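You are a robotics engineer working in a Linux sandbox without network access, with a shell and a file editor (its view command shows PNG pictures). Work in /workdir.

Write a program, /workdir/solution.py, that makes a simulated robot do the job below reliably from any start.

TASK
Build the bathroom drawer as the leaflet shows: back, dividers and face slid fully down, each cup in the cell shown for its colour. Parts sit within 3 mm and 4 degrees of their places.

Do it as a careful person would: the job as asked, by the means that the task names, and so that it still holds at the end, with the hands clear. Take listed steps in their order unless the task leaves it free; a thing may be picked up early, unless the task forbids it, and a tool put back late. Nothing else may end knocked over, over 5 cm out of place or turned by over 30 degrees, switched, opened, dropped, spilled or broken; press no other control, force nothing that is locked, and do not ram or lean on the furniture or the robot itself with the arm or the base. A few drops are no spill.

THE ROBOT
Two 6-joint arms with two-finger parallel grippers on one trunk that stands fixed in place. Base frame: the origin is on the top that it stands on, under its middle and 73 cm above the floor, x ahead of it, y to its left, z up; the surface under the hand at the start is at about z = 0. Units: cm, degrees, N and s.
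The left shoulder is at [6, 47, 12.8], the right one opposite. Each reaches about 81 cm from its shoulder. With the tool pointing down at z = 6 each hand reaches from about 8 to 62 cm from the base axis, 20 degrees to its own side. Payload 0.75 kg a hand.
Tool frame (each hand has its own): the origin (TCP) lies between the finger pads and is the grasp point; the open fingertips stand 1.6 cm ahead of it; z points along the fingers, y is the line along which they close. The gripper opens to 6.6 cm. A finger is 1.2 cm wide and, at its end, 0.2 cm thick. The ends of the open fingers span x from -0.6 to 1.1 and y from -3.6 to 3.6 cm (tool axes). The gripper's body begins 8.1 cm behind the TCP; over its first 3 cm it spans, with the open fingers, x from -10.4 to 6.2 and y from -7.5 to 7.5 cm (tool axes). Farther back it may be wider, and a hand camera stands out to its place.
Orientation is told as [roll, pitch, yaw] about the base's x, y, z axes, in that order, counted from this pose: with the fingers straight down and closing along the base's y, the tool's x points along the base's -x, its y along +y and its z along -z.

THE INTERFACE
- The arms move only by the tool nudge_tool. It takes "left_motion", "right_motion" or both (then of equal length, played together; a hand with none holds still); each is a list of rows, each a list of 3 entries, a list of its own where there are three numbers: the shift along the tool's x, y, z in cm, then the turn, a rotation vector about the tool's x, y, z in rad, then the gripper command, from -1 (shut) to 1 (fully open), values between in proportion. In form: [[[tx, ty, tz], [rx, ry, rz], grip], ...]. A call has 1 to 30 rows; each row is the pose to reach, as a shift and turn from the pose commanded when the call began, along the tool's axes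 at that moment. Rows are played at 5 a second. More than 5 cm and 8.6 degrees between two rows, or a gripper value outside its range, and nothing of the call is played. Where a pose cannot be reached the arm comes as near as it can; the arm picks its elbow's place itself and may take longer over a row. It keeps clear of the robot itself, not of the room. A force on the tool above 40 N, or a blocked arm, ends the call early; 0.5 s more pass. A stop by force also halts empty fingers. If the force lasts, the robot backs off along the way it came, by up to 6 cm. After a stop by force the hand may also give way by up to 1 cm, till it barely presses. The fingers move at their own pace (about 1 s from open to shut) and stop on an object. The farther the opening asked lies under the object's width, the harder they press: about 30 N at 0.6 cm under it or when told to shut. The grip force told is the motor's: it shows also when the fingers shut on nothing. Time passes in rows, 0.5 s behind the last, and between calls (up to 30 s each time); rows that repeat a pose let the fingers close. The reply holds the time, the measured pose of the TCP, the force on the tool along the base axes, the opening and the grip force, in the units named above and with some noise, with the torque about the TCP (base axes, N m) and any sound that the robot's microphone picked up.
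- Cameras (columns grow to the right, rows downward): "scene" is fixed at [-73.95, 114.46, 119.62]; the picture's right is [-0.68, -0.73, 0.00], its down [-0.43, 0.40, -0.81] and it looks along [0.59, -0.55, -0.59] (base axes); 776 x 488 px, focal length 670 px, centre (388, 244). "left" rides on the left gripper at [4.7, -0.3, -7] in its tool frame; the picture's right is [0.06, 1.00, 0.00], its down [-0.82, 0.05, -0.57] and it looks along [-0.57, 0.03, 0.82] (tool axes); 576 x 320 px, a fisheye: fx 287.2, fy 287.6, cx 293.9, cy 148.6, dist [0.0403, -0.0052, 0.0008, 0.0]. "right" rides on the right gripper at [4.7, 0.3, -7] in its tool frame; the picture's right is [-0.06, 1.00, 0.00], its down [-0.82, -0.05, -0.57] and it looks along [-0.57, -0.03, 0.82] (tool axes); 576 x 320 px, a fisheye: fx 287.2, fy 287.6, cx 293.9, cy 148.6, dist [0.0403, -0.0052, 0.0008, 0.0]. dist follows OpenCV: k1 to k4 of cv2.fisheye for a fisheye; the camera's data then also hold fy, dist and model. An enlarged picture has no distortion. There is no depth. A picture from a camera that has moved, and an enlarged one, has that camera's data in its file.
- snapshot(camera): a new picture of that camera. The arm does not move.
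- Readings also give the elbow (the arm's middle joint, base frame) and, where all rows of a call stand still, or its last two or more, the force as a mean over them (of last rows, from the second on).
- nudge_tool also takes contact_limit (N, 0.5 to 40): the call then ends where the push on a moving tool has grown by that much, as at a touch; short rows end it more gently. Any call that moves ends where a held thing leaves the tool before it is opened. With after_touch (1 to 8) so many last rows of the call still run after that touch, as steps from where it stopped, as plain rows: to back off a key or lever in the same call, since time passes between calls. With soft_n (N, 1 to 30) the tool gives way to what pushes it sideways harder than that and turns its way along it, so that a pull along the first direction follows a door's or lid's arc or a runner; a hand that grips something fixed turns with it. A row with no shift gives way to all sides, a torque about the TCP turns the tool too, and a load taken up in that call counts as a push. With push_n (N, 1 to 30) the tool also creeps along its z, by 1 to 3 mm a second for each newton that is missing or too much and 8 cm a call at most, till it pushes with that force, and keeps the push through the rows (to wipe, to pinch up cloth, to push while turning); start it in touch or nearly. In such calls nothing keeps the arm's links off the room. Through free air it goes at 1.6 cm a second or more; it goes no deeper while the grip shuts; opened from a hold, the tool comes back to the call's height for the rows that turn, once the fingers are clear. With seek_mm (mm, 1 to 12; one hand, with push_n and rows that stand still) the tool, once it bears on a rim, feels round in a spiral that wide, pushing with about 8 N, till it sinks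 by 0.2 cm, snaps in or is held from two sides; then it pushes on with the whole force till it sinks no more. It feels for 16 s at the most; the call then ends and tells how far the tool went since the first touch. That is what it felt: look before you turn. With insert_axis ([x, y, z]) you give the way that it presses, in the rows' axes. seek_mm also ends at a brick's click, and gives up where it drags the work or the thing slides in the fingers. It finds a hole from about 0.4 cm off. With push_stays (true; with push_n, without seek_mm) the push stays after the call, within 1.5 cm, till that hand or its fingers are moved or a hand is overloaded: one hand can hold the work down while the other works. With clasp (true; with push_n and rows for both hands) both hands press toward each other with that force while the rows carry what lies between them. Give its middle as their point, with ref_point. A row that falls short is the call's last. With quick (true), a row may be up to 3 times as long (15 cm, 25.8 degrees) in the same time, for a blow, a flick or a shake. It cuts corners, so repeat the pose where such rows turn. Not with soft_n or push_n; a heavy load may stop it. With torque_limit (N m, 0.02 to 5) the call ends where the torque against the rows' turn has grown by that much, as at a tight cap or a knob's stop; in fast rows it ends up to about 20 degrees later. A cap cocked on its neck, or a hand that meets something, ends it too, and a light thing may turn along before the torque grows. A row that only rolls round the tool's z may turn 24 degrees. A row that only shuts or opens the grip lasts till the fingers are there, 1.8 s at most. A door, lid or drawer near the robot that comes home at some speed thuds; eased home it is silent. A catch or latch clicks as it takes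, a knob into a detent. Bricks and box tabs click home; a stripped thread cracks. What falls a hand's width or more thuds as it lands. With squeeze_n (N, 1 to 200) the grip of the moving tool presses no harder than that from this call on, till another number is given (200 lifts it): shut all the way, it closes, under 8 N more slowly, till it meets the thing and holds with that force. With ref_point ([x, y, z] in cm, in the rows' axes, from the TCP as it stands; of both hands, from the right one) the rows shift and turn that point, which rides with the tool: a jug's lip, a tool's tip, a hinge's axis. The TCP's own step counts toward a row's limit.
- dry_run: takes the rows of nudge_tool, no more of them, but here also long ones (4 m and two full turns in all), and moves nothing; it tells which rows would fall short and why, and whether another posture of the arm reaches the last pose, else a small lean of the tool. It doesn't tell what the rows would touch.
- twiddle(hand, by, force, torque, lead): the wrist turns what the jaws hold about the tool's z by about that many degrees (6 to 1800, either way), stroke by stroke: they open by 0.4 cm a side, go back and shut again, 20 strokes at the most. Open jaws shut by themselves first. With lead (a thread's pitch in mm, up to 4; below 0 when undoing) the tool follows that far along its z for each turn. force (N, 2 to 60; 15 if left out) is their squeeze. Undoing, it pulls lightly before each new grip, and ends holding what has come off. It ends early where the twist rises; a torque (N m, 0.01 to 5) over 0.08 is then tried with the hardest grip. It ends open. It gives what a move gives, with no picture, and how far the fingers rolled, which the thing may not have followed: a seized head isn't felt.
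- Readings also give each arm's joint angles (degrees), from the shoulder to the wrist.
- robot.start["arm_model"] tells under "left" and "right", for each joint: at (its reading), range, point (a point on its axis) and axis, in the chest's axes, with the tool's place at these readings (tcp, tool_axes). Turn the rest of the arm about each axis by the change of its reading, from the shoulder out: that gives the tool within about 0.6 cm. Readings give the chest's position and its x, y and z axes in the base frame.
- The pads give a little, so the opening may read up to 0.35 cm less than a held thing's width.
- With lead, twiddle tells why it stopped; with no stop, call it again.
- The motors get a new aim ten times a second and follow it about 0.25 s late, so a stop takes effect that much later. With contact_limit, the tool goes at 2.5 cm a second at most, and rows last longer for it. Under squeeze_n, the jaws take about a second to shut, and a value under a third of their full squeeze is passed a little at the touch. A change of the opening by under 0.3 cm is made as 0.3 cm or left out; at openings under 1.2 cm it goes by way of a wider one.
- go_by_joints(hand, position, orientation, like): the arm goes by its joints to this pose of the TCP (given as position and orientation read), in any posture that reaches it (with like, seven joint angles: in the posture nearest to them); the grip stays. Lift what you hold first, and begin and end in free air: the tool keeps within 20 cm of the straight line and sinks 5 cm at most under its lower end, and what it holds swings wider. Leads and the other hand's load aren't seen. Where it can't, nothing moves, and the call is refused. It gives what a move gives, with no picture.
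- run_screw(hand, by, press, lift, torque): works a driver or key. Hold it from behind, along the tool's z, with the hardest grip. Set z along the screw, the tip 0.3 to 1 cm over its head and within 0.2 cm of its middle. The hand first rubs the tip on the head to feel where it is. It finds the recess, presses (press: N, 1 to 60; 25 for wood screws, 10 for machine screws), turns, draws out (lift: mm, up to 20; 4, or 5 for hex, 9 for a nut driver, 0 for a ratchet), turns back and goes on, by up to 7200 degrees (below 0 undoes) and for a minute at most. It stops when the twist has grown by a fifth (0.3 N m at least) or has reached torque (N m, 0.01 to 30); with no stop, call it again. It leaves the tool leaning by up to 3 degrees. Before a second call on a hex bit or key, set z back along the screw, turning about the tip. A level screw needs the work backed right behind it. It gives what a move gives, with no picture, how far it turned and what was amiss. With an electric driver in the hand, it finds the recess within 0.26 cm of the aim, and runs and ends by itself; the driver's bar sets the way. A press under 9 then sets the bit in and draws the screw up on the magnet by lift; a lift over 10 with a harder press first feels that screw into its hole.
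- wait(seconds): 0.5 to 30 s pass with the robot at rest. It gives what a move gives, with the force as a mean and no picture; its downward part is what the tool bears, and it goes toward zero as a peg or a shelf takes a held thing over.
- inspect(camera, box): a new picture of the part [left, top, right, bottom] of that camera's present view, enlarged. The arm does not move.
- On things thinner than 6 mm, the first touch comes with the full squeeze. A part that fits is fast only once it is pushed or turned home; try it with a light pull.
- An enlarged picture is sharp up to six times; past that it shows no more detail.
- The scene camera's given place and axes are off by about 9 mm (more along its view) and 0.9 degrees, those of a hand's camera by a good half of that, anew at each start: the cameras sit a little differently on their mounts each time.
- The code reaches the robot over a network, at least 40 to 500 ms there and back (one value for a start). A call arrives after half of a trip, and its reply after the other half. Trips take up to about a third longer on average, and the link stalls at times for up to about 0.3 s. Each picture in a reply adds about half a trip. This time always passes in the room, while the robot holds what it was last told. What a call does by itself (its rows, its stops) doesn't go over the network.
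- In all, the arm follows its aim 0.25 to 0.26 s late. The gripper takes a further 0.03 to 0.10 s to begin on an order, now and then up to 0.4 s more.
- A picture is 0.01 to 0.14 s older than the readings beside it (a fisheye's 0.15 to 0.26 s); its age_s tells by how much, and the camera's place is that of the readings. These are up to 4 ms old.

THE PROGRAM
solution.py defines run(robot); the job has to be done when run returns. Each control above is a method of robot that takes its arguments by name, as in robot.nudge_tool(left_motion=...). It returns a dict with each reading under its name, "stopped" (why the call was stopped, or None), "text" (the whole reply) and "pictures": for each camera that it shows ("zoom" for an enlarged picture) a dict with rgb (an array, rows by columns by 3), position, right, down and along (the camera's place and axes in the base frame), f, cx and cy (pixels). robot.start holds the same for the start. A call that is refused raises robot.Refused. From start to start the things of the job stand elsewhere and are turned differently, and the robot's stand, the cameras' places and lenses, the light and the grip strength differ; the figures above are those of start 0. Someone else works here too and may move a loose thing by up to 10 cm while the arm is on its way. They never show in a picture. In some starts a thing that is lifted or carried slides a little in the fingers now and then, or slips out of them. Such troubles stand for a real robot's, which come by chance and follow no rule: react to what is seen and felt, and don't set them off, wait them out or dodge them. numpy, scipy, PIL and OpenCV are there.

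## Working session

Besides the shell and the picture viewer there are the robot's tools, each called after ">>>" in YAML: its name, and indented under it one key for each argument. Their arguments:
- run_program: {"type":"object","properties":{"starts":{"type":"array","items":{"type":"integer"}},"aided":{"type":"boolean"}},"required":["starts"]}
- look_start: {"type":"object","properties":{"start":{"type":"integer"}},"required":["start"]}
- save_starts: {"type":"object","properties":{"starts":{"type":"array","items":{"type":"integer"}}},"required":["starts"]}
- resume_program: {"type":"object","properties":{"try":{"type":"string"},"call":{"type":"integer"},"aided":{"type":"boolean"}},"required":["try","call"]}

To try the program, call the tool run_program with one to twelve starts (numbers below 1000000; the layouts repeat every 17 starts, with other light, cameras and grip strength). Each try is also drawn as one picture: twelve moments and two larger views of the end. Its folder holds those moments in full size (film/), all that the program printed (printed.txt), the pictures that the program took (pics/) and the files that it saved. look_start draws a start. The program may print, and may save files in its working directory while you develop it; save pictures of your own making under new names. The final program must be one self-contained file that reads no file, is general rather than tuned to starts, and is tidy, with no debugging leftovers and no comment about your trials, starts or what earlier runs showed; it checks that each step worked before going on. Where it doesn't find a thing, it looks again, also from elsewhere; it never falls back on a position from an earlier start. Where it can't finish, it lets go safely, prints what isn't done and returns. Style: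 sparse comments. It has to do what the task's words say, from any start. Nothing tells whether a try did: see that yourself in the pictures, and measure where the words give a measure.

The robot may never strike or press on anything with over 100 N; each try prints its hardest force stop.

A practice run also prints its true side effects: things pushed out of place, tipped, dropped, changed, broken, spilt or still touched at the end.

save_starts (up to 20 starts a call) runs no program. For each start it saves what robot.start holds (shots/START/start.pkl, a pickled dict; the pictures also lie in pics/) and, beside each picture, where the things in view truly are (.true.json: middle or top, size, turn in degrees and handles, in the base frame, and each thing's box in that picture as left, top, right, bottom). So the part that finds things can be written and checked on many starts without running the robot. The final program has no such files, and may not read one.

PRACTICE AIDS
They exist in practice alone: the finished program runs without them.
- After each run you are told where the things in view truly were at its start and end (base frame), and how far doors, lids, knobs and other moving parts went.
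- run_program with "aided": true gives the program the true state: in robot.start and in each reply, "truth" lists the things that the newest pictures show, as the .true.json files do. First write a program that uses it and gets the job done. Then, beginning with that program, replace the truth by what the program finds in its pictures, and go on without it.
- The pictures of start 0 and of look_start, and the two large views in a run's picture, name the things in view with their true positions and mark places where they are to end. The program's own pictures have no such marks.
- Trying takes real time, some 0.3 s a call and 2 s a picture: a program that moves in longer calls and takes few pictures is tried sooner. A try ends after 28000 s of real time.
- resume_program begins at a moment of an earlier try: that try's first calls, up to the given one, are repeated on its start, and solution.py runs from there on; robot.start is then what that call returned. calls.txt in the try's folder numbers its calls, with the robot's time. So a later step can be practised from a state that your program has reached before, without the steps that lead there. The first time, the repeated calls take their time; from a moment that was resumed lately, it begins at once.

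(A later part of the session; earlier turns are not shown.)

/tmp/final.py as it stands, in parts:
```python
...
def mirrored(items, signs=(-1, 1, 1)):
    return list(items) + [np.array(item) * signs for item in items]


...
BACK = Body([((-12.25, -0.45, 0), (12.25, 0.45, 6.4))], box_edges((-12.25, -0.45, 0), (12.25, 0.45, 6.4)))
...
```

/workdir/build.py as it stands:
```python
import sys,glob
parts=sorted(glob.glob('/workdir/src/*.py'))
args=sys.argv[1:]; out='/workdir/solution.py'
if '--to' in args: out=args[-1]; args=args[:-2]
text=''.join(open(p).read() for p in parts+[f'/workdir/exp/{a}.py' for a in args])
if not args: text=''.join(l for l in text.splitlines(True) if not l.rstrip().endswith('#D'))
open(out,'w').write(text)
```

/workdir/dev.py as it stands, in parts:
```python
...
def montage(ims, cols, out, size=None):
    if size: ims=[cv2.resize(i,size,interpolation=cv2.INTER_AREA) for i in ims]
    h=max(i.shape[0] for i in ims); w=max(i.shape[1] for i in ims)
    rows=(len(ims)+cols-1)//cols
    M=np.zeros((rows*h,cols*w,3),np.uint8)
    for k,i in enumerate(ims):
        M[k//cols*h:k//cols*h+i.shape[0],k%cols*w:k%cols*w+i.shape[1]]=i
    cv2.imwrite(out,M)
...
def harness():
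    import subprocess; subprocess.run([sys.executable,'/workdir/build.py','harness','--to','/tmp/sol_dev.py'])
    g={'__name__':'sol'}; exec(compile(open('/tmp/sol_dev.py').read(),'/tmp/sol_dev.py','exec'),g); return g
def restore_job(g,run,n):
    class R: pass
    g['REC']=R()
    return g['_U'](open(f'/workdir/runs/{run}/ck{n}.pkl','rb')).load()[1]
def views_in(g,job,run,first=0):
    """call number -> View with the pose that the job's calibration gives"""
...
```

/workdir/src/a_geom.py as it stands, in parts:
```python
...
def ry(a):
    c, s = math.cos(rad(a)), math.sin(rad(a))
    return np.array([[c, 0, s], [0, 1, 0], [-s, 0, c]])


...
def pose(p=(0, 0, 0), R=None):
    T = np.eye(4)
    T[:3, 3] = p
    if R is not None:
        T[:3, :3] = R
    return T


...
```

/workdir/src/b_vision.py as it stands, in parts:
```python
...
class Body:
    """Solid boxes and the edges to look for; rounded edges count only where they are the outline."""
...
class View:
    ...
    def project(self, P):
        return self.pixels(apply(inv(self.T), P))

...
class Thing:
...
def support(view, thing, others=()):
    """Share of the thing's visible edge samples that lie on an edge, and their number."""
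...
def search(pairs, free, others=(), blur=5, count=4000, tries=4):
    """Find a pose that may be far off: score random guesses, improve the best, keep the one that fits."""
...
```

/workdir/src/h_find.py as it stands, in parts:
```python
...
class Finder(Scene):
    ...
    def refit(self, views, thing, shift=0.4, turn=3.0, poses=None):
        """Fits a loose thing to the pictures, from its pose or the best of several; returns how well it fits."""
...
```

View /tmp/m.png

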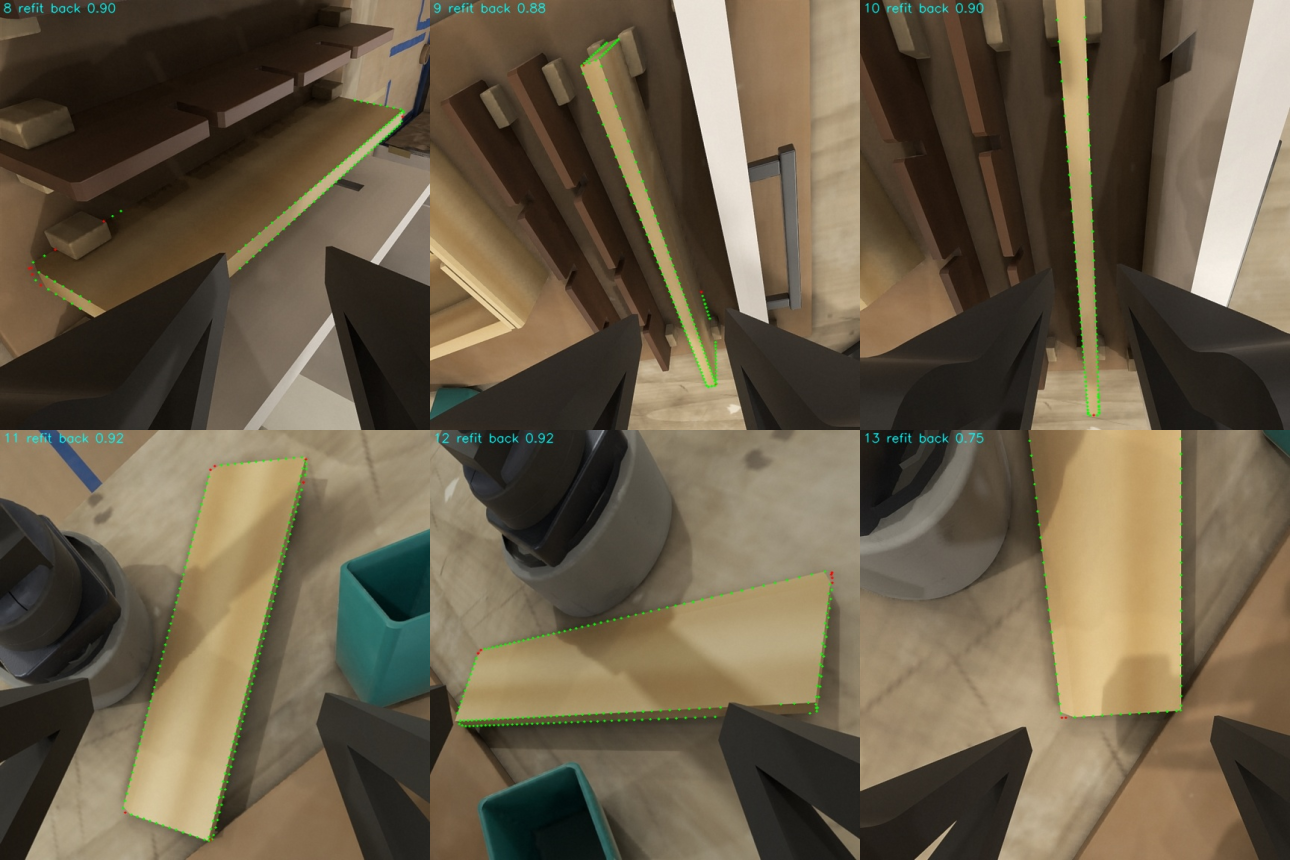

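```bash
cd /workdir && python - <<'E'
from dev import *
g=harness(); job=restore_job(g,'028_start95',143); V=views_in(g,job,'028_start95')
ks=[k for k in V if 112<k<143]; print(ks)
back=[t for t in job.things if t.body is g['BACK']][0]
ims=[]
for k in ks[-3:-1]:
    v=V[k]
    for x in (-12.25,12.25):
        for z in (0,6.4):
            uv=v.project(g['apply'](back.T,[x,0,z])); im=cv2.copyMakeBorder(v.rgb[...,::-1],60,60,60,60,0)
            u,w=np.clip(uv,0,v.size-1).astype(int); c=cv2.resize(im[w+25:w+95,u+25:u+95],(300,300),interpolation=cv2.INTER_CUBIC)
            cv2.putText(c,f'{k} x{x:.0f} z{z}',(4,16),0,0.55,(255,255,0),1); ims.append(c)
montage(ims,4,'/tmp/m.png')
E
```

```text
[118, 121, 126, 129, 134]
```

View /tmp/m.png

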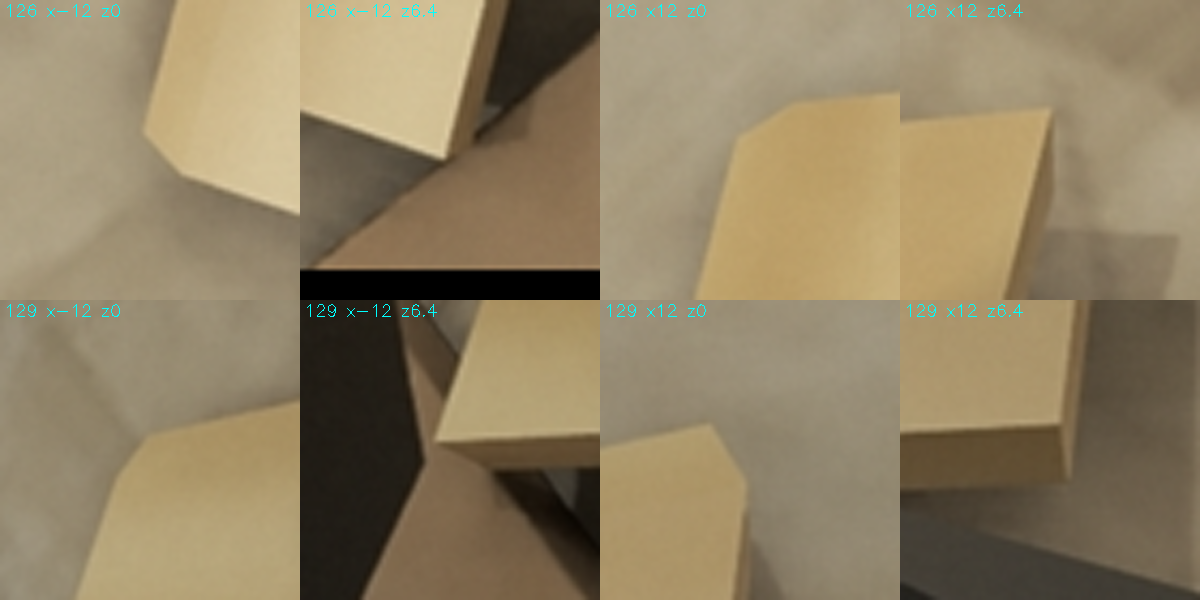

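```bash
cd /workdir && cat > exp/t23.py <<'E'
import sys,re,os; sys.path.insert(0,'/workdir')
from dev import *
g=harness(); g['dbg']=lambda *a: None
globals().update({k:v for k,v in g.items() if k not in ('__name__',)})
def corners(c):
    paths=[np.linspace((12.25-0.8*c,0.45,0.2*c),(12.25-0.2*c,0.45,0.8*c),4)]
    paths+=[np.linspace((12.25,0.45,6.4),end,3) for end in ((12.25-0.6*c,0.45,6.4),(12.25,0.45,6.4-0.6*c))]
    return Body(BACK.boxes,mirrored(mirrored([e for p in paths for e in zip(p,p[1:])]),(1,-1,1)))
def both(job,v,T,c=0.3):
    B=corners(c); F=pose([0,0,6.4],ry(180)); others=[t for t in job.things if t.body is not BACK]
    a,b=(support(v,Thing(B,X),others) for X in (T,T@F))
    return f'{a[0]:.2f}/{b[0]:.2f}({a[1]})'
job=restore_job(g,'028_start95',143); V=views_in(g,job,'028_start95'); back=[t for t in job.things if t.body is BACK][0]; T0=back.T
for k in (118,121,126,129):
    back.T=T0; f=job.refit([V[k]],back); print(k,round(f,2),[both(job,V[k],back.T,c) for c in (0.2,0.3,0.4,0.5)])
line=''
for run in sorted(os.path.basename(d) for d in glob.glob('/workdir/runs/02[58]_start*')):
    L=open(f'/workdir/runs/{run}/log.txt').read(); n=int(re.search(r'== call (\d+) t=\S+ back',L).group(1))
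    job=restore_job(g,run,n); V=views_in(g,job,run); back=[t for t in job.things if t.body is BACK][0]
    v=V[min(k for k in V if k>n)]; job.refit([v],back); line+=' '+both(job,v,back.T)
print(line)
E
python exp/t23.py
```

```text
118 0.8 ['0.52/0.49(21)', '0.56/0.47(20)', '0.57/0.45(20)', '0.58/0.41(20)']
121 0.58 ['0.65/0.51(17)', '0.62/0.47(17)', '0.55/0.38(16)', '0.50/0.38(16)']
126 0.91 ['0.51/0.08(20)', '0.60/0.00(19)', '0.76/0.02(19)', '0.81/0.03(18)']
129 0.92 ['0.48/0.02(17)', '0.56/0.01(17)', '0.72/0.01(16)', '0.71/0.04(16)']
 0.47/0.38(18) 0.65/0.36(18) 0.73/0.27(18) 0.58/0.25(18) 0.61/0.03(17) 0.74/0.25(18) 0.71/0.24(18) 0.68/0.33(18) 0.69/0.22(18) 0.69/0.28(18) 0.65/0.09(18) 0.72/0.38(18) 0.80/0.05(18) 0.73/0.21(18) 0.67/0.39(18) 0.75/0.22(14) 0.69/0.29(14) 0.75/0.20(14) 0.72/0.18(14) 0.81/0.60(23) 0.63/0.25(18) 0.76/0.19(18) 0.61/0.12(17) 0.60/0.18(18)
```

```bash
cd /workdir && ls src exp && wc -l src/*.py && cat exp/t23.py && cat build.py
```

```text
exp:
base0.py
c1.py
c2.py
dry.py
dry2.py
dry3.py
e1.py
e2.py
e3.py
e4.py
e5.py
e6.py
e7.py
e8.py
faces.pkl
faceslip.py
fit1.pkl
fit1.py
fit10.py
fit2.pkl
fit2.py
fit3.py
fit3_2.pkl
fit3_7.pkl
fit4.py
fit5.py
fit6.py
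fit7.pkl
fit7.py
fit8.py
fit9.py
harness.py
j1.py
j2.py
p30.py
p31.py
p32.py
p33.py
par.py
pfit.py
t1.py
t2.py
t20.py
t21.py
t22.py
t23.py
t3.py
t4.py
t5.py
t6.py
t7.py
t8.py
t9.py

src:
a_geom.py
b_vision.py
c_parts.py
d_arm.py
e_plan.py
f_scene.py
g_grasp.py
h_find.py
i_handle.py
j_job.py
   153 src/a_geom.py
   353 src/b_vision.py
   138 src/c_parts.py
   303 src/d_arm.py
   165 src/e_plan.py
   224 src/f_scene.py
   269 src/g_grasp.py
   227 src/h_find.py
   289 src/i_handle.py
   215 src/j_job.py
  2336 total
import sys,re,os; sys.path.insert(0,'/workdir')
from dev import *
g=harness(); g['dbg']=lambda *a: None
globals().update({k:v for k,v in g.items() if k not in ('__name__',)})
def corners(c):
    paths=[np.linspace((12.25-0.8*c,0.45,0.2*c),(12.25-0.2*c,0.45,0.8*c),4)]
    paths+=[np.linspace((12.25,0.45,6.4),end,3) for end in ((12.25-0.6*c,0.45,6.4),(12.25,0.45,6.4-0.6*c))]
    return Body(BACK.boxes,mirrored(mirrored([e for p in paths for e in zip(p,p[1:])]),(1,-1,1)))
def both(job,v,T,c=0.3):
    B=corners(c); F=pose([0,0,6.4],ry(180)); others=[t for t in job.things if t.body is not BACK]
    a,b=(support(v,Thing(B,X),others) for X in (T,T@F))
    return f'{a[0]:.2f}/{b[0]:.2f}({a[1]})'
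job=restore_job(g,'028_start95',143); V=views_in(g,job,'028_start95'); back=[t for t in job.things if t.body is BACK][0]; T0=back.T
for k in (118,121,126,129):
    back.T=T0; f=job.refit([V[k]],back); print(k,round(f,2),[both(job,V[k],back.T,c) for c in (0.2,0.3,0.4,0.5)])
line=''
for run in sorted(os.path.basename(d) for d in glob.glob('/workdir/runs/02[58]_start*')):
    L=open(f'/workdir/runs/{run}/log.txt').read(); n=int(re.search(r'== call (\d+) t=\S+ back',L).group(1))
    job=restore_job(g,run,n); V=views_in(g,job,run); back=[t for t in job.things if t.body is BACK][0]
    v=V[min(k for k in V if k>n)]; job.refit([v],back); line+=' '+both(job,v,back.T)
print(line)
import sys,glob
parts=sorted(glob.glob('/workdir/src/*.py'))
args=sys.argv[1:]; out='/workdir/solution.py'
if '--to' in args: out=args[-1]; args=args[:-2]
text=''.join(open(p).read() for p in parts+[f'/workdir/exp/{a}.py' for a in args])
if not args: text=''.join(l for l in text.splitlines(True) if not l.rstrip().endswith('#D'))
open(out,'w').write(text)
```

```bash
cd /workdir && cat src/a*.py src/b*.py src/c*.py
```

```text
import contextlib
import copy
import functools
import heapq
import itertools
import math
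import re

import cv2
import numpy as np
from scipy.spatial.transform import Rotation

# ---------------------------------------------------------------- geometry

EX, EY, EZ = np.eye(3)
DOWN = np.diag([-1.0, 1.0, -1.0])
rad, deg, inv = np.radians, np.degrees, np.linalg.inv


def unit(v):
    v = np.asarray(v, float)
    return v / (np.linalg.norm(v) + 1e-12)


def rot(v):
    return cv2.Rodrigues(np.asarray(v, float).reshape(3, 1))[0]


def rotvec(R):
    return Rotation.from_matrix(R).as_rotvec()


def rx(a):
    c, s = math.cos(rad(a)), math.sin(rad(a))
    return np.array([[1, 0, 0], [0, c, -s], [0, s, c]])


def ry(a):
    c, s = math.cos(rad(a)), math.sin(rad(a))
    return np.array([[c, 0, s], [0, 1, 0], [-s, 0, c]])


def rz(a):
    c, s = math.cos(rad(a)), math.sin(rad(a))
    return np.array([[c, -s, 0], [s, c, 0], [0, 0, 1]])


def pose(p=(0, 0, 0), R=None):
    T = np.eye(4)
    T[:3, 3] = p
    if R is not None:
        T[:3, :3] = R
    return T


def apply(T, P):
    return np.asarray(P, float) @ T[:3, :3].T + T[:3, 3]


def shifted(T, d):
    return pose(T[:3, 3] + d, T[:3, :3])


def gap(A, B):
    """Distance in cm and angle in degrees between two poses."""
    c = (np.trace(A[:3, :3].T @ B[:3, :3]) - 1) / 2
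    return float(np.linalg.norm(A[:3, 3] - B[:3, 3])), math.degrees(math.acos(max(-1, min(1, c))))


def blend(A, B, t):
    R = A[:3, :3] @ rot(t * rotvec(A[:3, :3].T @ B[:3, :3]))
    return pose(A[:3, 3] + t * (B[:3, 3] - A[:3, 3]), R)


def yaw_of(T):
    return math.degrees(math.atan2(T[1, 0], T[0, 0]))


def wrap(a, period=360):
    return (a + period / 2) % period - period / 2


def axes_zy(z, y):
    z = unit(z)
    y = unit(y - z * np.dot(y, z))
    return np.column_stack([np.cross(y, z), y, z])


def tool_pose(position, orientation):
    r, p, y = orientation
    return pose(position, rz(y) @ ry(p) @ rx(r) @ DOWN)


def tool_angles(T):
    return Rotation.from_matrix(T[:3, :3] @ DOWN).as_euler("xyz", degrees=True)


class Chain:
    """Kinematics of one arm; joints as read, without the dummy third one."""

    def __init__(self, model, chest):
        keep = [0, 1, 3, 4, 5, 6]
        points = np.array(model["point"], float)
        self.limits = np.array(model["range"], float)[keep]
        self.shoulder = points[1] + np.asarray(chest, float)
        self.sign = float(np.sign(model["axis"][0][2]))
        self.upper = np.linalg.norm(points[3] - points[1])
        self.fore = np.linalg.norm(points[5] - points[3])
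        self.hand = np.linalg.norm(np.array(model["tcp"]) - points[5])
        d = rz(-self.sign * model["at"][0]) @ (points[3] - points[1])
        self.crank = math.degrees(math.atan2(d[0], d[2])) - model["at"][1]

    def links(self, q):
        s = self.sign
        R1 = rz(s * q[0])
        elbow = self.shoulder + R1 @ ry(q[1] + self.crank)[:, 2] * self.upper
        R3 = R1 @ ry(q[1] + q[2])
        wrist = elbow + R3[:, 2] * self.fore
        R = R3 @ rz(s * q[3]) @ ry(q[4]) @ rz(s * q[5])
        return elbow, wrist, pose(wrist + R[:, 2] * self.hand, R)

    def fk(self, q):
        return self.links(q)[2]

    def solve(self, T, margin=3.0):
        s = self.sign
        d = T[:3, 3] - T[:3, 2] * self.hand - self.shoulder
        r, dist = math.hypot(d[0], d[1]), np.linalg.norm(d)
        c = (dist ** 2 - self.upper ** 2 - self.fore ** 2) / (2 * self.upper * self.fore)
        if abs(c) >= math.cos(rad(4 * margin)):
            return []
        bend = math.acos(c)
        lift = math.atan2(r, d[2]) - math.atan2(self.fore * math.sin(bend), self.upper + self.fore * c)
        q1 = math.degrees(math.atan2(d[1], d[0]))
        q2 = math.degrees(lift) - self.crank
        q3 = math.degrees(bend) + self.crank
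        W = (rz(q1) @ ry(q2 + q3)).T @ T[:3, :3]
        q5 = math.degrees(math.acos(max(-1, min(1, W[2, 2]))))
        q4 = math.degrees(math.atan2(W[1, 2], W[0, 2]))
        q6 = math.degrees(math.atan2(W[2, 1], -W[2, 0]))
        found = [np.array([s * q1, q2, q3, s * q4, q5, s * q6]),
                 np.array([s * q1, q2, q3, s * wrap(q4 + 180), -q5, s * wrap(q6 + 180)])]
        return [q for q in found if self.room(q) >= margin]

    def room(self, q):
        return float(min((q - self.limits[:, 0]).min(), (self.limits[:, 1] - q).min()))

    def ik(self, T, near=None, margin=3.0):
        found = self.solve(T, margin)
        if near is None:
            found = [q for q in found if q[4] > 0]
            return found[0] if found else None
        return min(found, key=lambda q: np.abs(q - near).max(), default=None)


# ---------------------------------------------------------------- edge models and pictures

class Body:
    """Solid boxes and the edges to look for; rounded edges count only where they are the outline."""

    def __init__(self, boxes, edges, spacing=0.5, outline=(), solid=None):
        self.boxes = np.sort(np.array(boxes, float).reshape(-1, 2, 3), axis=1)
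        self.solid = self.boxes if solid is None else np.sort(np.array(solid, float), axis=1)
        edges = list(edges) + [o[:2] for o in outline]
        self.edges = np.array(edges, float).reshape(-1, 2, 3)
        points, along, index = [], [], []
        for k, (a, b) in enumerate(self.edges):
            length = np.linalg.norm(b - a)
            n = max(1, int(round(length / (spacing if length > 3 else 0.3))))
            points.append(a + np.outer((np.arange(n) + 0.5) / n, b - a))
            along.append(np.tile((b - a) / length, (n, 1)))
            index.append(np.full(n, k))
        self.points, self.along, self.index = np.vstack(points), np.vstack(along), np.concatenate(index)
        sides = np.zeros((len(self.edges), 2, 3))
        sides[len(sides) - len(outline):] = np.reshape([o[2:] for o in outline], (-1, 2, 3))
        self.sides = sides[self.index]
        self.enough = (0.18 if len(outline) else 0.3) * len(self.points)
        self.low, self.high = self.solid[:, 0].min(0), self.solid[:, 1].max(0)
        self.middle = (self.low + self.high) / 2
        self.corners = np.array(list(itertools.product(*zip(self.low, self.high))))


def box_edges(low, high):
    corners = list(itertools.product(*zip(low, high)))
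    return [(a, b) for a, b in itertools.combinations(corners, 2)
            if sum(u != v for u, v in zip(a, b)) == 1]


def hidden_by(boxes, T, points, eye, shrink=0.03):
    Ti = inv(T)
    P, E = apply(Ti, points), apply(Ti, eye)
    d = P - E
    d = np.where(np.abs(d) < 1e-9, 1e-9, d)[:, None, :]
    t0, t1 = (boxes[None, :, 0] + shrink - E) / d, (boxes[None, :, 1] - shrink - E) / d
    near, far = np.minimum(t0, t1).max(2), np.maximum(t0, t1).min(2)
    return ((near < far) & (near < 1) & (far > 0)).any(1)


def camera_pose(picture):
    u, _, vt = np.linalg.svd(np.column_stack([picture["right"], picture["down"], picture["along"]]))
    return pose(picture["position"], u @ vt)


class View:
    """An undistorted picture with its camera's pose as read."""

    def __init__(self, picture):
        self.rgb = np.ascontiguousarray(picture["rgb"], np.uint8)
        self.f, self.c = float(picture["f"]), np.array([picture["cx"], picture["cy"]], float) - 0.5
        self.read = camera_pose(picture)
        self.T = self.read.copy()
        self.size = np.array(self.rgb.shape[1::-1])
        self.blocked = np.zeros(self.rgb.shape[:2], bool)
        log = np.log(self.rgb.astype(np.float32) + 14)
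        mix = np.array([[0.3, 0.5, 0.2], [1.1, -1.1, 0], [0.4, 0.4, -0.8]], np.float32)
        self.feature = cv2.GaussianBlur(log @ mix.T, (0, 0), 0.8)
        self.explained, self.maps, self.others = self.blocked.copy(), {}, []

    def pixels(self, C):
        return self.f * C[..., :2] / np.maximum(C[..., 2:], 1e-3) + self.c

    def project(self, P):
        return self.pixels(apply(inv(self.T), P))

    def shows(self, uv, border=3):
        ok = ((uv > border) & (uv < self.size - 1 - border)).all(-1)
        ij = np.where(ok[..., None], uv, 0).astype(int)
        return ok & ~self.blocked[ij[..., 1], ij[..., 0]]

    def colours(self, uv, image=None):
        uv = np.asarray(uv, np.float32).reshape(-1, 1, 2)
        image = self.rgb if image is None else image
        return cv2.remap(image, uv, None, cv2.INTER_LINEAR, borderMode=cv2.BORDER_REPLICATE)[:, 0]

    def edge_maps(self, blur):
        """Edge strength by direction, saturated and spread over about `blur` pixels."""
        if blur not in self.maps:
            smooth = cv2.GaussianBlur(self.feature, (0, 0), 0.7)
            gx, gy = (cv2.Sobel(smooth, cv2.CV_32F, a, 1 - a, scale=1 / 8) for a in (1, 0))
            xx, yy, xy = (gx * gx).sum(2), (gy * gy).sum(2), (gx * gy).sum(2)
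            strength = (xx + yy) / (xx + yy + 0.03 ** 2) * 255
            strength[self.blocked | self.explained] = 0
            angle = (deg(0.5 * np.arctan2(2 * xy, xx - yy)) % 180).astype(np.uint8)
            kernel = cv2.getStructuringElement(cv2.MORPH_ELLIPSE, (2 * int(blur) + 1,) * 2)
            maps = []
            for k in range(12):
                near = np.exp(-(wrap(np.arange(256) + 0.5 - 15 * k, 180) / 14) ** 2).astype(np.float32)
                m = cv2.GaussianBlur(strength * cv2.LUT(angle, near), (0, 0), 1.0).astype(np.uint8)
                maps.append(cv2.GaussianBlur(cv2.dilate(m, kernel), (0, 0), 0.6 * blur))
            self.maps[blur] = np.array(maps)
        return self.maps[blur]

    def edge_scores(self, P, D, poses, blur):
        """Edge support of sample points for each of many poses in the camera's frame."""
        maps, poses = self.edge_maps(blur), np.asarray(poses, np.float32)
        P, D, scores = P.astype(np.float32), D.astype(np.float32), []
        for part in np.array_split(poses, max(1, len(poses) * len(P) // 200000)):
            Rt = part[:, :3, :3].transpose(0, 2, 1)
            C, A = P @ Rt + part[:, None, :3, 3], D @ Rt
            uv = self.pixels(C)
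            t = A[..., :2] * C[..., 2:] - C[..., :2] * A[..., 2:]
            bins = np.rint(np.arctan2(t[..., 0], -t[..., 1]) * (12 / np.pi)).astype(int) % 12
            ok = ((uv >= 0) & (uv < self.size - 1)).all(-1) & (C[..., 2] > 1)
            ij = np.where(ok[..., None], uv + 0.5, 0).astype(int)
            scores.append((maps[bins, ij[..., 1], ij[..., 0]] * ok).mean(1) / 255)
        return np.concatenate(scores)

    def nearest_edges(self, uv, normal, reach):
        """Offsets along the normals to the most plausible edges, and their weights."""
        n = int(reach) + 2
        steps = np.arange(-n, n + 1, dtype=np.float32)
        tangent = normal[:, ::-1] * [-1, 1]
        profile = 0
        for side in (-2.0, 0.0, 2.0):
            grid = (uv + side * tangent)[:, None] + steps[None, :, None] * normal[:, None]
            profile = profile + cv2.remap(self.feature, grid.astype(np.float32), None, cv2.INTER_LINEAR,
                                          borderMode=cv2.BORDER_REPLICATE) / 3
        g = np.linalg.norm(profile[:, 2:] - profile[:, :-2], axis=2) / 2
        left, mid, right = g[:, :-2], g[:, 1:-1], g[:, 2:]
        offset = steps[2:-2] + 0.5 * (left - right) / np.minimum(left - 2 * mid + right, -1e-9)
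        merit = mid ** 2 / (mid ** 2 + 0.03 ** 2) * ((mid >= left) & (mid > right) & (mid > 0.011))
        best = np.argmax(merit * np.exp(-np.minimum(np.abs(offset) / (0.8 * reach), 9) ** 2), 1)
        rows = np.arange(len(uv))
        weight = merit[rows, best]
        return np.where(weight > 0, offset[rows, best], 0), weight


class Thing:
    def __init__(self, body, T, name=""):
        self.body, self.T, self.name = body, T, name
        self.goal = self.colour = None

    @property
    def middle(self):
        return apply(self.T, self.body.middle)


def visible_samples(view, thing, others=()):
    P = apply(thing.T, thing.body.points)
    C = apply(inv(view.T), P)
    facing = (thing.body.sides * (apply(inv(thing.T), view.T[:3, 3]) - thing.body.points)[:, None]).sum(2)
    keep = np.flatnonzero((C[:, 2] > 2) & view.shows(view.pixels(C)) & (facing.prod(1) <= 0))
    for other in [thing] + [o for o in others if o is not thing] + view.others:
        if len(keep):
            keep = keep[~hidden_by(other.body.boxes, other.T, P[keep], view.T[:3, 3])]
    return keep


def edge_lines(view, thing, keep):
    """Pixels and normals of edge samples, how fully they show, their world points and the pixels' gradients by those."""
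    P = apply(thing.T, thing.body.points[keep])
    C = apply(inv(view.T), P)
    A = thing.body.along[keep] @ (view.T[:3, :3].T @ thing.T[:3, :3]).T
    t = A[:, :2] * C[:, 2:] - C[:, :2] * A[:, 2:]
    length = np.linalg.norm(t, axis=1, keepdims=True) + 1e-9
    normal = t[:, ::-1] * [-1, 1] / length
    G = np.column_stack([normal, -(normal * C[:, :2]).sum(1) / C[:, 2]]) * (view.f / C[:, 2:])
    return view.pixels(C), normal, np.clip(length[:, 0] / C[:, 2] / 0.4, 0, 1), P, G @ view.T[:3, :3].T


def match_edges(view, thing, keep, reach):
    uv, normal, shown, P, G = edge_lines(view, thing, keep)
    offset, weight = view.nearest_edges(uv, normal, reach)
    return offset, weight * shown, P, G


def redundancy(body, keep):
    return np.sqrt(1 + np.bincount(body.index[keep])[body.index[keep]] / 8)


def vagueness(view, thing, others):
    """How far off, in cm, a thing's corners may be when fitted in this view."""
    keep = visible_samples(view, thing, others)
    H = np.eye(6) * 2.0
    if len(keep) >= 3:
        _, _, shown, P, G = edge_lines(view, thing, keep)
        J = np.hstack([G, np.cross(P - thing.middle, G) / np.linalg.norm(thing.body.high - thing.body.middle)])
        H += J.T @ (J * (shown / redundancy(thing.body, keep))[:, None])
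    return math.sqrt(np.trace(inv(H)))


class Free:
    """A pose that a fit may change, with how far it is thought to be off (cm, degrees)."""

    def __init__(self, owners, pivot, shift, turn, axes=None):
        self.owners = owners if isinstance(owners, list) else [owners]
        self.pivot = np.array(pivot, float)
        self.sigma = np.concatenate([np.broadcast_to(shift, 3), rad(np.broadcast_to(turn, 3))])
        self.axes = np.eye(3) if axes is None else axes
        self.moved = np.zeros(6)

    def motion(self, step):
        R = rot(self.axes @ step[3:])
        return pose(self.pivot + self.axes @ step[:3] - R @ self.pivot, R)

    def move(self, step):
        M = self.motion(step)
        for owner in self.owners:
            owner.T = M @ owner.T
        self.pivot = self.pivot + self.axes @ step[:3]
        self.moved = self.moved + step


def refine(pairs, frees, others=(), reaches=(10, 6, 4, 2.5, 2.5)):
    """Fit the free poses to the edges of (view, thing) pairs; returns their covariance."""
    n = 6 * len(frees)
    prior = np.concatenate([1 / f.sigma ** 2 for f in frees])
    H = np.diag(prior)
    for reach in reaches:
        rows, offsets, weights = [np.zeros((0, n))], [np.zeros(0)], [np.zeros(0)]
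        for view, thing in pairs:
            keep = visible_samples(view, thing, others)
            if len(keep) < 3:
                continue
            offset, weight, P, G = match_edges(view, thing, keep, reach)
            J = np.zeros((len(keep), n))
            for k, free in enumerate(frees):
                sign = any(o is thing for o in free.owners) - any(o is view for o in free.owners)
                J[:, 6 * k:6 * k + 6] = sign * np.hstack([G @ free.axes, np.cross(P - free.pivot, G) @ free.axes])
            rows.append(J), offsets.append(offset), weights.append(weight / redundancy(thing.body, keep))
        J, r, w = np.vstack(rows), np.concatenate(offsets), np.concatenate(weights)
        moved = np.concatenate([f.moved for f in frees])
        step = np.zeros(n)
        for scale in (0.6 * reach, 0.35 * reach, 0.25 * reach, 0.25 * reach):
            k = w / (1 + ((r - J @ step) / scale) ** 2) ** 2 / max(0.7, 0.2 * reach) ** 2
            H = J.T @ (J * k[:, None]) + np.diag(prior)
            step = np.linalg.solve(H, J.T @ (k * r) - prior * moved)
        for k, free in enumerate(frees):
            free.move(step[6 * k:6 * k + 6])
    return inv(H)


def support(view, thing, others=()):
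    """Share of the thing's visible edge samples that lie on an edge, and their number."""
    keep = visible_samples(view, thing, others)
    if len(keep) < 3:
        return 0.0, 0
    offset, weight, _, _ = match_edges(view, thing, keep, 2.5)
    return float(np.mean(np.sqrt(weight) * np.exp(-(offset / 1.3) ** 2))), len(keep)


def motions(free, steps):
    R = Rotation.from_rotvec(steps[:, 3:] @ free.axes.T).as_matrix()
    M = np.tile(np.eye(4), (len(steps), 1, 1))
    M[:, :3, :3], M[:, :3, 3] = R, free.pivot + steps[:, :3] @ free.axes.T - R @ free.pivot
    return M


def search(pairs, free, others=(), blur=5, count=4000, tries=4):
    """Find a pose that may be far off: score random guesses, improve the best, keep the one that fits."""
    rng = np.random.default_rng(1)
    samples = []
    for view, thing in pairs:
        keep = visible_samples(view, thing, others)
        if len(keep) >= 3:
            samples.append((view, thing, keep))
    total = sum(len(keep) for _, _, keep in samples)
    if not total:
        return 0.0
    samples = [(v, t, keep[::1 + total // 220]) for v, t, keep in samples]

    def score(steps, spread):
        M, result = motions(free, steps), 0
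        for view, thing, keep in samples:
            between = inv(M) if any(o is view for o in free.owners) else M
            result = result + len(keep) * view.edge_scores(
                thing.body.points[keep], thing.body.along[keep], inv(view.T) @ between @ thing.T, spread)
        return result / sum(len(s[2]) for s in samples) - 0.002 * ((steps / free.sigma) ** 2).sum(1)

    steps = rng.normal(size=(count, 6)) * free.sigma
    steps[0] = 0
    steps = steps[np.argsort(-score(steps, blur))[:12]]
    for width, spread in ((0.3, blur), (0.2, blur), (0.12, blur), (0.08, 2), (0.05, 2)):
        cloud = steps[:, None] + rng.normal(size=(len(steps), 50, 6)) * free.sigma * width
        cloud[:, 0] = steps
        scores = score(cloud.reshape(-1, 6), spread).reshape(len(steps), -1)
        steps = cloud[np.arange(len(steps)), scores.argmax(1)]
    start = [o.T for o in free.owners], free.pivot, free.moved
    results = []
    for step in [np.zeros(6), *steps[np.argsort(-scores.max(1))[:tries]]]:
        free.move(step)
        refine(pairs, [free], others, (7, 5, 3.5, 2.5))
        shares = np.array([support(v, t, others) for v, t in pairs])
        fit = shares[:, 0] @ shares[:, 1] / max(shares[:, 1].sum(), 0.7 * total)
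        results.append((fit - 0.002 * ((free.moved / free.sigma) ** 2).sum(),
                        ([o.T for o in free.owners], free.pivot, free.moved)))
        restore(free, start)
    fit, best = max(results, key=lambda r: r[0])
    restore(free, best)
    return float(fit)


def restore(free, state):
    for owner, T in zip(free.owners, state[0]):
        owner.T = T
    free.pivot, free.moved = state[1:]


def explain(view, things):
    """Leaves the edges of known things out of later searches in this picture."""
    mask = np.zeros(view.blocked.shape, np.uint8)
    for thing in things:
        keep = visible_samples(view, thing, things)
        P, D = apply(thing.T, thing.body.points[keep]), 0.3 * thing.body.along[keep] @ thing.T[:3, :3].T
        ends = np.stack([view.project(P - D), view.project(P + D)], 1)
        cv2.polylines(mask, list(np.rint(ends).astype(np.int32)), False, 1, 5)
    view.explained, view.maps = mask > 0, {}


def sweep(views, body, rests, spots, blur=6, samples=70):
    """Edge evidence for a body in each resting pose (rows) with its middle over each spot (columns)."""
    total, weight = np.zeros((2, len(rests), len(spots)))
    tiles = np.unique(np.floor(spots[:, :2] / 14), axis=0, return_inverse=True)[1].ravel()
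    for tile in np.unique(tiles):
        here = np.flatnonzero(tiles == tile)
        for k, rest in enumerate(rests):
            poses = np.tile(rest, (len(here), 1, 1))
            poses[:, :3, 3] += spots[here]
            middles = apply(rest, body.middle) + spots[here]
            for view in views:
                seen = view.shows(view.project(middles), 15)
                if not seen.any():
                    continue
                keep = visible_samples(view, Thing(body, shifted(rest, spots[here[seen]].mean(0))))
                if len(keep) < 20:
                    continue
                keep = keep[np.linspace(0, len(keep) - 1, samples).astype(int)]
                total[k, here[seen]] += view.edge_scores(body.points[keep], body.along[keep],
                                                         inv(view.T) @ poses[seen], blur)
                weight[k, here[seen]] += 1
    return total / (weight + 0.4)


def resting(body, R):
    """The body turned by R, lying on z = 0 with its middle over the origin."""
    corners = np.array([c for box in body.solid for c in itertools.product(*zip(*box))]) @ R.T
    return pose([*-(R @ body.middle)[:2], -corners[:, 2].min()], R)


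def grid(xs, ys, step):
    return np.array([(x, y, 0) for x in np.arange(*xs, step) for y in np.arange(*ys, step)], float)


def fit_of(views, thing, others, exposed=1.0):
    shares = np.array([(0, 0)] + [support(view, thing, others) for view in views])
    return float(shares[:, 0] @ shares[:, 1] / max(shares[:, 1].sum(), exposed * thing.body.enough))


# ---------------------------------------------------------------- the kit, measured in cm

BOARD_TOP = 1.2
FLOOR, RIM, PITCH = 0.6, 7.0, 6.05
LONG_ROWS, BACK_ROW, MIDDLE_ROW = (6.95, 13.0), 19.2, 9.975


def mirrored(items, signs=(-1, 1, 1)):
    return list(items) + [np.array(item) * signs for item in items]


def make_shell():
    """Origin: bottom middle of the outer front; y runs to the back."""
    wide, deep, inner, slot, front = 13.0, 20.7, 11.8, 12.3, 1.2
    cuts = [0] + [y + s * w for y, w in zip(LONG_ROWS + (BACK_ROW,), (0.33, 0.33, 0.48)) for s in (-1, 1)] + [deep]
    boxes = [((slot, 0, 0), (wide, deep, RIM - 0.2)), ((slot + 0.2, 0, 0), (wide, deep, RIM)),
             ((7.95, -0.6, 0), (9.05, 0, 4.6))]
    edges = [((wide, 0, RIM), (wide, deep, RIM)), ((wide, 0, 0), (wide, deep, 0)),
             ((wide, 0, 0), (wide, 0, RIM)), ((wide, deep, 0), (wide, deep, RIM)),
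             ((inner, front, FLOOR), (inner, front, RIM)), ((inner, deep, FLOOR), (inner, deep, RIM)),
             ((inner, 0, RIM), (wide, 0, RIM)), ((inner, deep, RIM), (wide, deep, RIM)),
             ((7.7, -0.6, 0), (7.7, -0.6, 4.5)), ((9.3, -0.6, 0), (9.3, -0.6, 4.5)), ((7.7, -0.6, 0), (9.3, -0.6, 0))]
    for k, (a, b) in enumerate(zip(cuts[::2], cuts[1::2])):
        top_a, top_b = a + 0.2 * (k > 0), b - 0.2 * (k < 3)
        boxes += [((inner, a, 0), (slot + 0.1, b, RIM - 0.2)), ((inner, top_a, 0), (slot, top_b, RIM))]
        if k < 3:
            edges += [((inner, max(top_a, front), RIM), (inner, top_b, RIM)), ((slot, top_a, RIM), (slot, top_b, RIM)),
                      ((inner, b, FLOOR), (inner, b, RIM - 0.2)), ((inner, max(a, front), FLOOR), (inner, b, FLOOR))]
        if k > 0:
            edges.append(((inner, a, FLOOR), (inner, a, RIM - 0.2)))
    across = [(inner, 0, RIM), (inner, front, RIM), (wide, 0, 0), (wide, deep, 0), (inner, deep, FLOOR),
              (inner, front, FLOOR)]
    middle = [((-wide, 0, 0), (wide, deep, FLOOR)), ((-inner, 0, 0), (inner, front, RIM))]
    walls = [((inner, 0, 0), (wide, deep, RIM)), ((7.7, -0.6, 0), (9.3, 0, 5.3))]
    return Body(mirrored(boxes) + middle, mirrored(edges) + [((-x, y, z), (x, y, z)) for x, y, z in across],
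                solid=mirrored(walls) + middle)


def make_divider(half, slots, slotted_top):
    """Origin: middle of the bottom edge."""
    t, height = 0.3, 4.5
    xs = [-half] + [c + s * 0.34 for c in slots for s in (-1, 1)] + [half]
    plain, slotted = (0, height) if slotted_top else (height, 0)
    root, mouth = (slotted + (plain - slotted) * d / height for d in (2.3, 0.2))
    boxes = [((-half, -t, plain), (half, t, root))]
    edges = [((-half, t, plain), (half, t, plain)), ((-half, t, 0), (-half, t, height)), ((half, t, 0), (half, t, height))]
    for a, b in zip(xs[::2], xs[1::2]):
        boxes.append(((a, -t, 0), (b, t, height)))
        edges.append(((a + 0.2 * (a > -half), t, slotted), (b - 0.2 * (b < half), t, slotted)))
    for a, b in zip(xs[1:-1:2], xs[2:-1:2]):
        edges += [((a, t, mouth), (a, t, root)), ((b, t, mouth), (b, t, root)), ((a, t, root), (b, t, root))]
    ends = [((x, -t, z), (x, t, z)) for x in (-half, half) for z in (0, height)]
    return Body(boxes, mirrored(edges, (1, -1, 1)) + ends, solid=[((-half, -t, 0), (half, t, height))])


def make_face():
    """Origin: middle of the bottom edge of the side that meets the shell."""
    panel, bar = ((-14, -1.6, 0), (14, 0, 9.5)), ((-5.5, -4.1, 4.9), (5.5, -3.3, 5.7))
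    slot = [((7.96, 0, 0.6), (7.96, 0, 5.5)), ((9.04, 0, 0.6), (9.04, 0, 5.5)), ((7.96, 0, 5.5), (9.04, 0, 5.5))]
    return Body([panel, bar] + mirrored([((4.4, -3.4, 4.95), (5.1, -1.6, 5.65))]),
                box_edges(*panel) + box_edges(*bar) + mirrored(slot))


def rounded_edge(a, b, radius, first, last, facets):
    """Outline edges of a quarter round that runs from a to b between two faces with these normals."""
    normals = [unit(np.multiply(first, math.cos(t)) + np.multiply(last, math.sin(t)))
               for t in np.linspace(0, math.pi / 2, 2 * facets + 1)]
    return [np.array([a + radius * n, b + radius * n, before, after])
            for before, n, after in zip(normals[::2], normals[1::2], normals[2::2])]


def make_cup():
    """Origin: middle of the bottom."""
    lip, out = ((2.47, -2.09, 6.13), (2.47, 2.09, 6.13)), np.array([1, 0, -0.033])
    outline = rounded_edge(*lip, 0.17, out, EZ, 2) + rounded_edge(*lip, 0.17, -out, EZ, 2)
    outline += rounded_edge((2.06, -1.83, 0.37), (2.06, 1.83, 0.37), 0.37, out, -EZ, 2)
    outline += rounded_edge((1.89, 1.89, 0.4), (2.08, 2.08, 6), 0.55, out, rz(90) @ out, 3)
    wall = [np.array(((x - 0.1, 0.15 - x, z0), (x, x - 0.15, z1)))
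            for z0, z1, x in ((0.2, 2, 2.3), (2, 4, 2.39), (4, 6.15, 2.48))]
    turns = [rz(90 * k).T for k in range(4)]
    return Body([((-2.2, -2.2, 0.1), (2.2, 2.2, 0.4))] + [box @ turn for turn in turns for box in wall], [], 0.4,
                [edge @ turn for turn in turns for edge in outline], [((-2.58, -2.58, 0), (2.58, 2.58, 6.2))])


def make_leaflet():
    """Origin: middle of the foot; x to the reader's right, y up the sheet."""
    def frame(x0, y0, x1, y1):
        c = [(x0, y0, 0), (x1, y0, 0), (x1, y1, 0), (x0, y1, 0)]
        return list(zip(c, c[1:] + c[:1]))
    lines = [((x, 0.7, 0), (x, 27.2, 0)) for x in (-10.2, -0.15, 9.85)] + [((-20, 13.95, 0), (20, 13.95, 0))]
    drawing = frame(10.65, 3.72, 19.2, 10.52) + [((13.15, 2.5, 0), (16.7, 2.5, 0)), ((10.3, 3.2, 0), (19.5, 3.2, 0))]
    return Body([((-21, 0, -0.6), (21, 30, -0.1))], frame(-21, 0, 21, 30) + lines + drawing * 3, 1.0,
                solid=[((-21, 0, -6), (21, 30, 0))])


def make_fingers(width):
    """The fingertips' outline as the hand's own camera sees it, in the tool frame."""
    y = width / 2 - 0.01
    edges = [((0.83, y, 1.61), (-0.15, y, 1.61)), ((0.83, y + 0.22, 1.61), (1.43, y + 1.53, -1.39)),
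             ((-0.15, y, 1.61), (-1.97, y + 0.51, -3.39))]
    return Body([((0, 0, -30), (0.1, 0.1, -29))], mirrored(edges, (1, -1, 1)), 0.3)


SHELL, FACE, CUP, LEAFLET = make_shell(), make_face(), make_cup(), make_leaflet()
LONG = make_divider(12.25, (-PITCH, 0, PITCH), True)
SHORT = make_divider(8.7, (-PITCH / 2, PITCH / 2), False)
BACK = Body([((-12.25, -0.45, 0), (12.25, 0.45, 6.4))], box_edges((-12.25, -0.45, 0), (12.25, 0.45, 6.4)))

# Where each plate's rack stands on the board.
RACKS = [("back", BACK, (0, -28.83)), ("long divider", LONG, (0, -20.03)), ("long divider", LONG, (0, -24.33)),
         ("short divider", SHORT, (2, 19.03)), ("short divider", SHORT, (2, 23.03)),
         ("short divider", SHORT, (2, 27.03)), ("face", FACE, (0, -33.3))]


# The raised counter beside the board, and the space that is left to what lies on it.
COUNTER = [((4, 60, 0), (80, 140, 19.5)), ((22, 65, 0), (80, 140, 30))]


def make_board():
    slab, blocks = ((-15, -39, 0), (15, 39, BOARD_TOP)), []
    for _, body, (x, y) in RACKS:
        (_, near, _), (half, far, _) = body.boxes[0]
        for end in (x - half + 1.4, x + half - 1.4):
            for a, b in ((far + 0.09, far + 0.86), (near - 0.86, near - 0.09)):
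                blocks.append(((end - 0.9, y + a, BOARD_TOP), (end + 0.9, y + b, BOARD_TOP + 1.6)))
    edges = [e for box in [slab] + blocks for e in box_edges(*box) if min(e[0][2], e[1][2]) == box[1][2]]
    board = Body([slab] + blocks, edges, 0.7)
    board.solid = np.vstack([board.solid, COUNTER])
    return board


BOARD = make_board()


def cell_middle(column, row):
    return np.array([(column - 1.5) * PITCH, MIDDLE_ROW + (row - 1) * PITCH, FLOOR])
```

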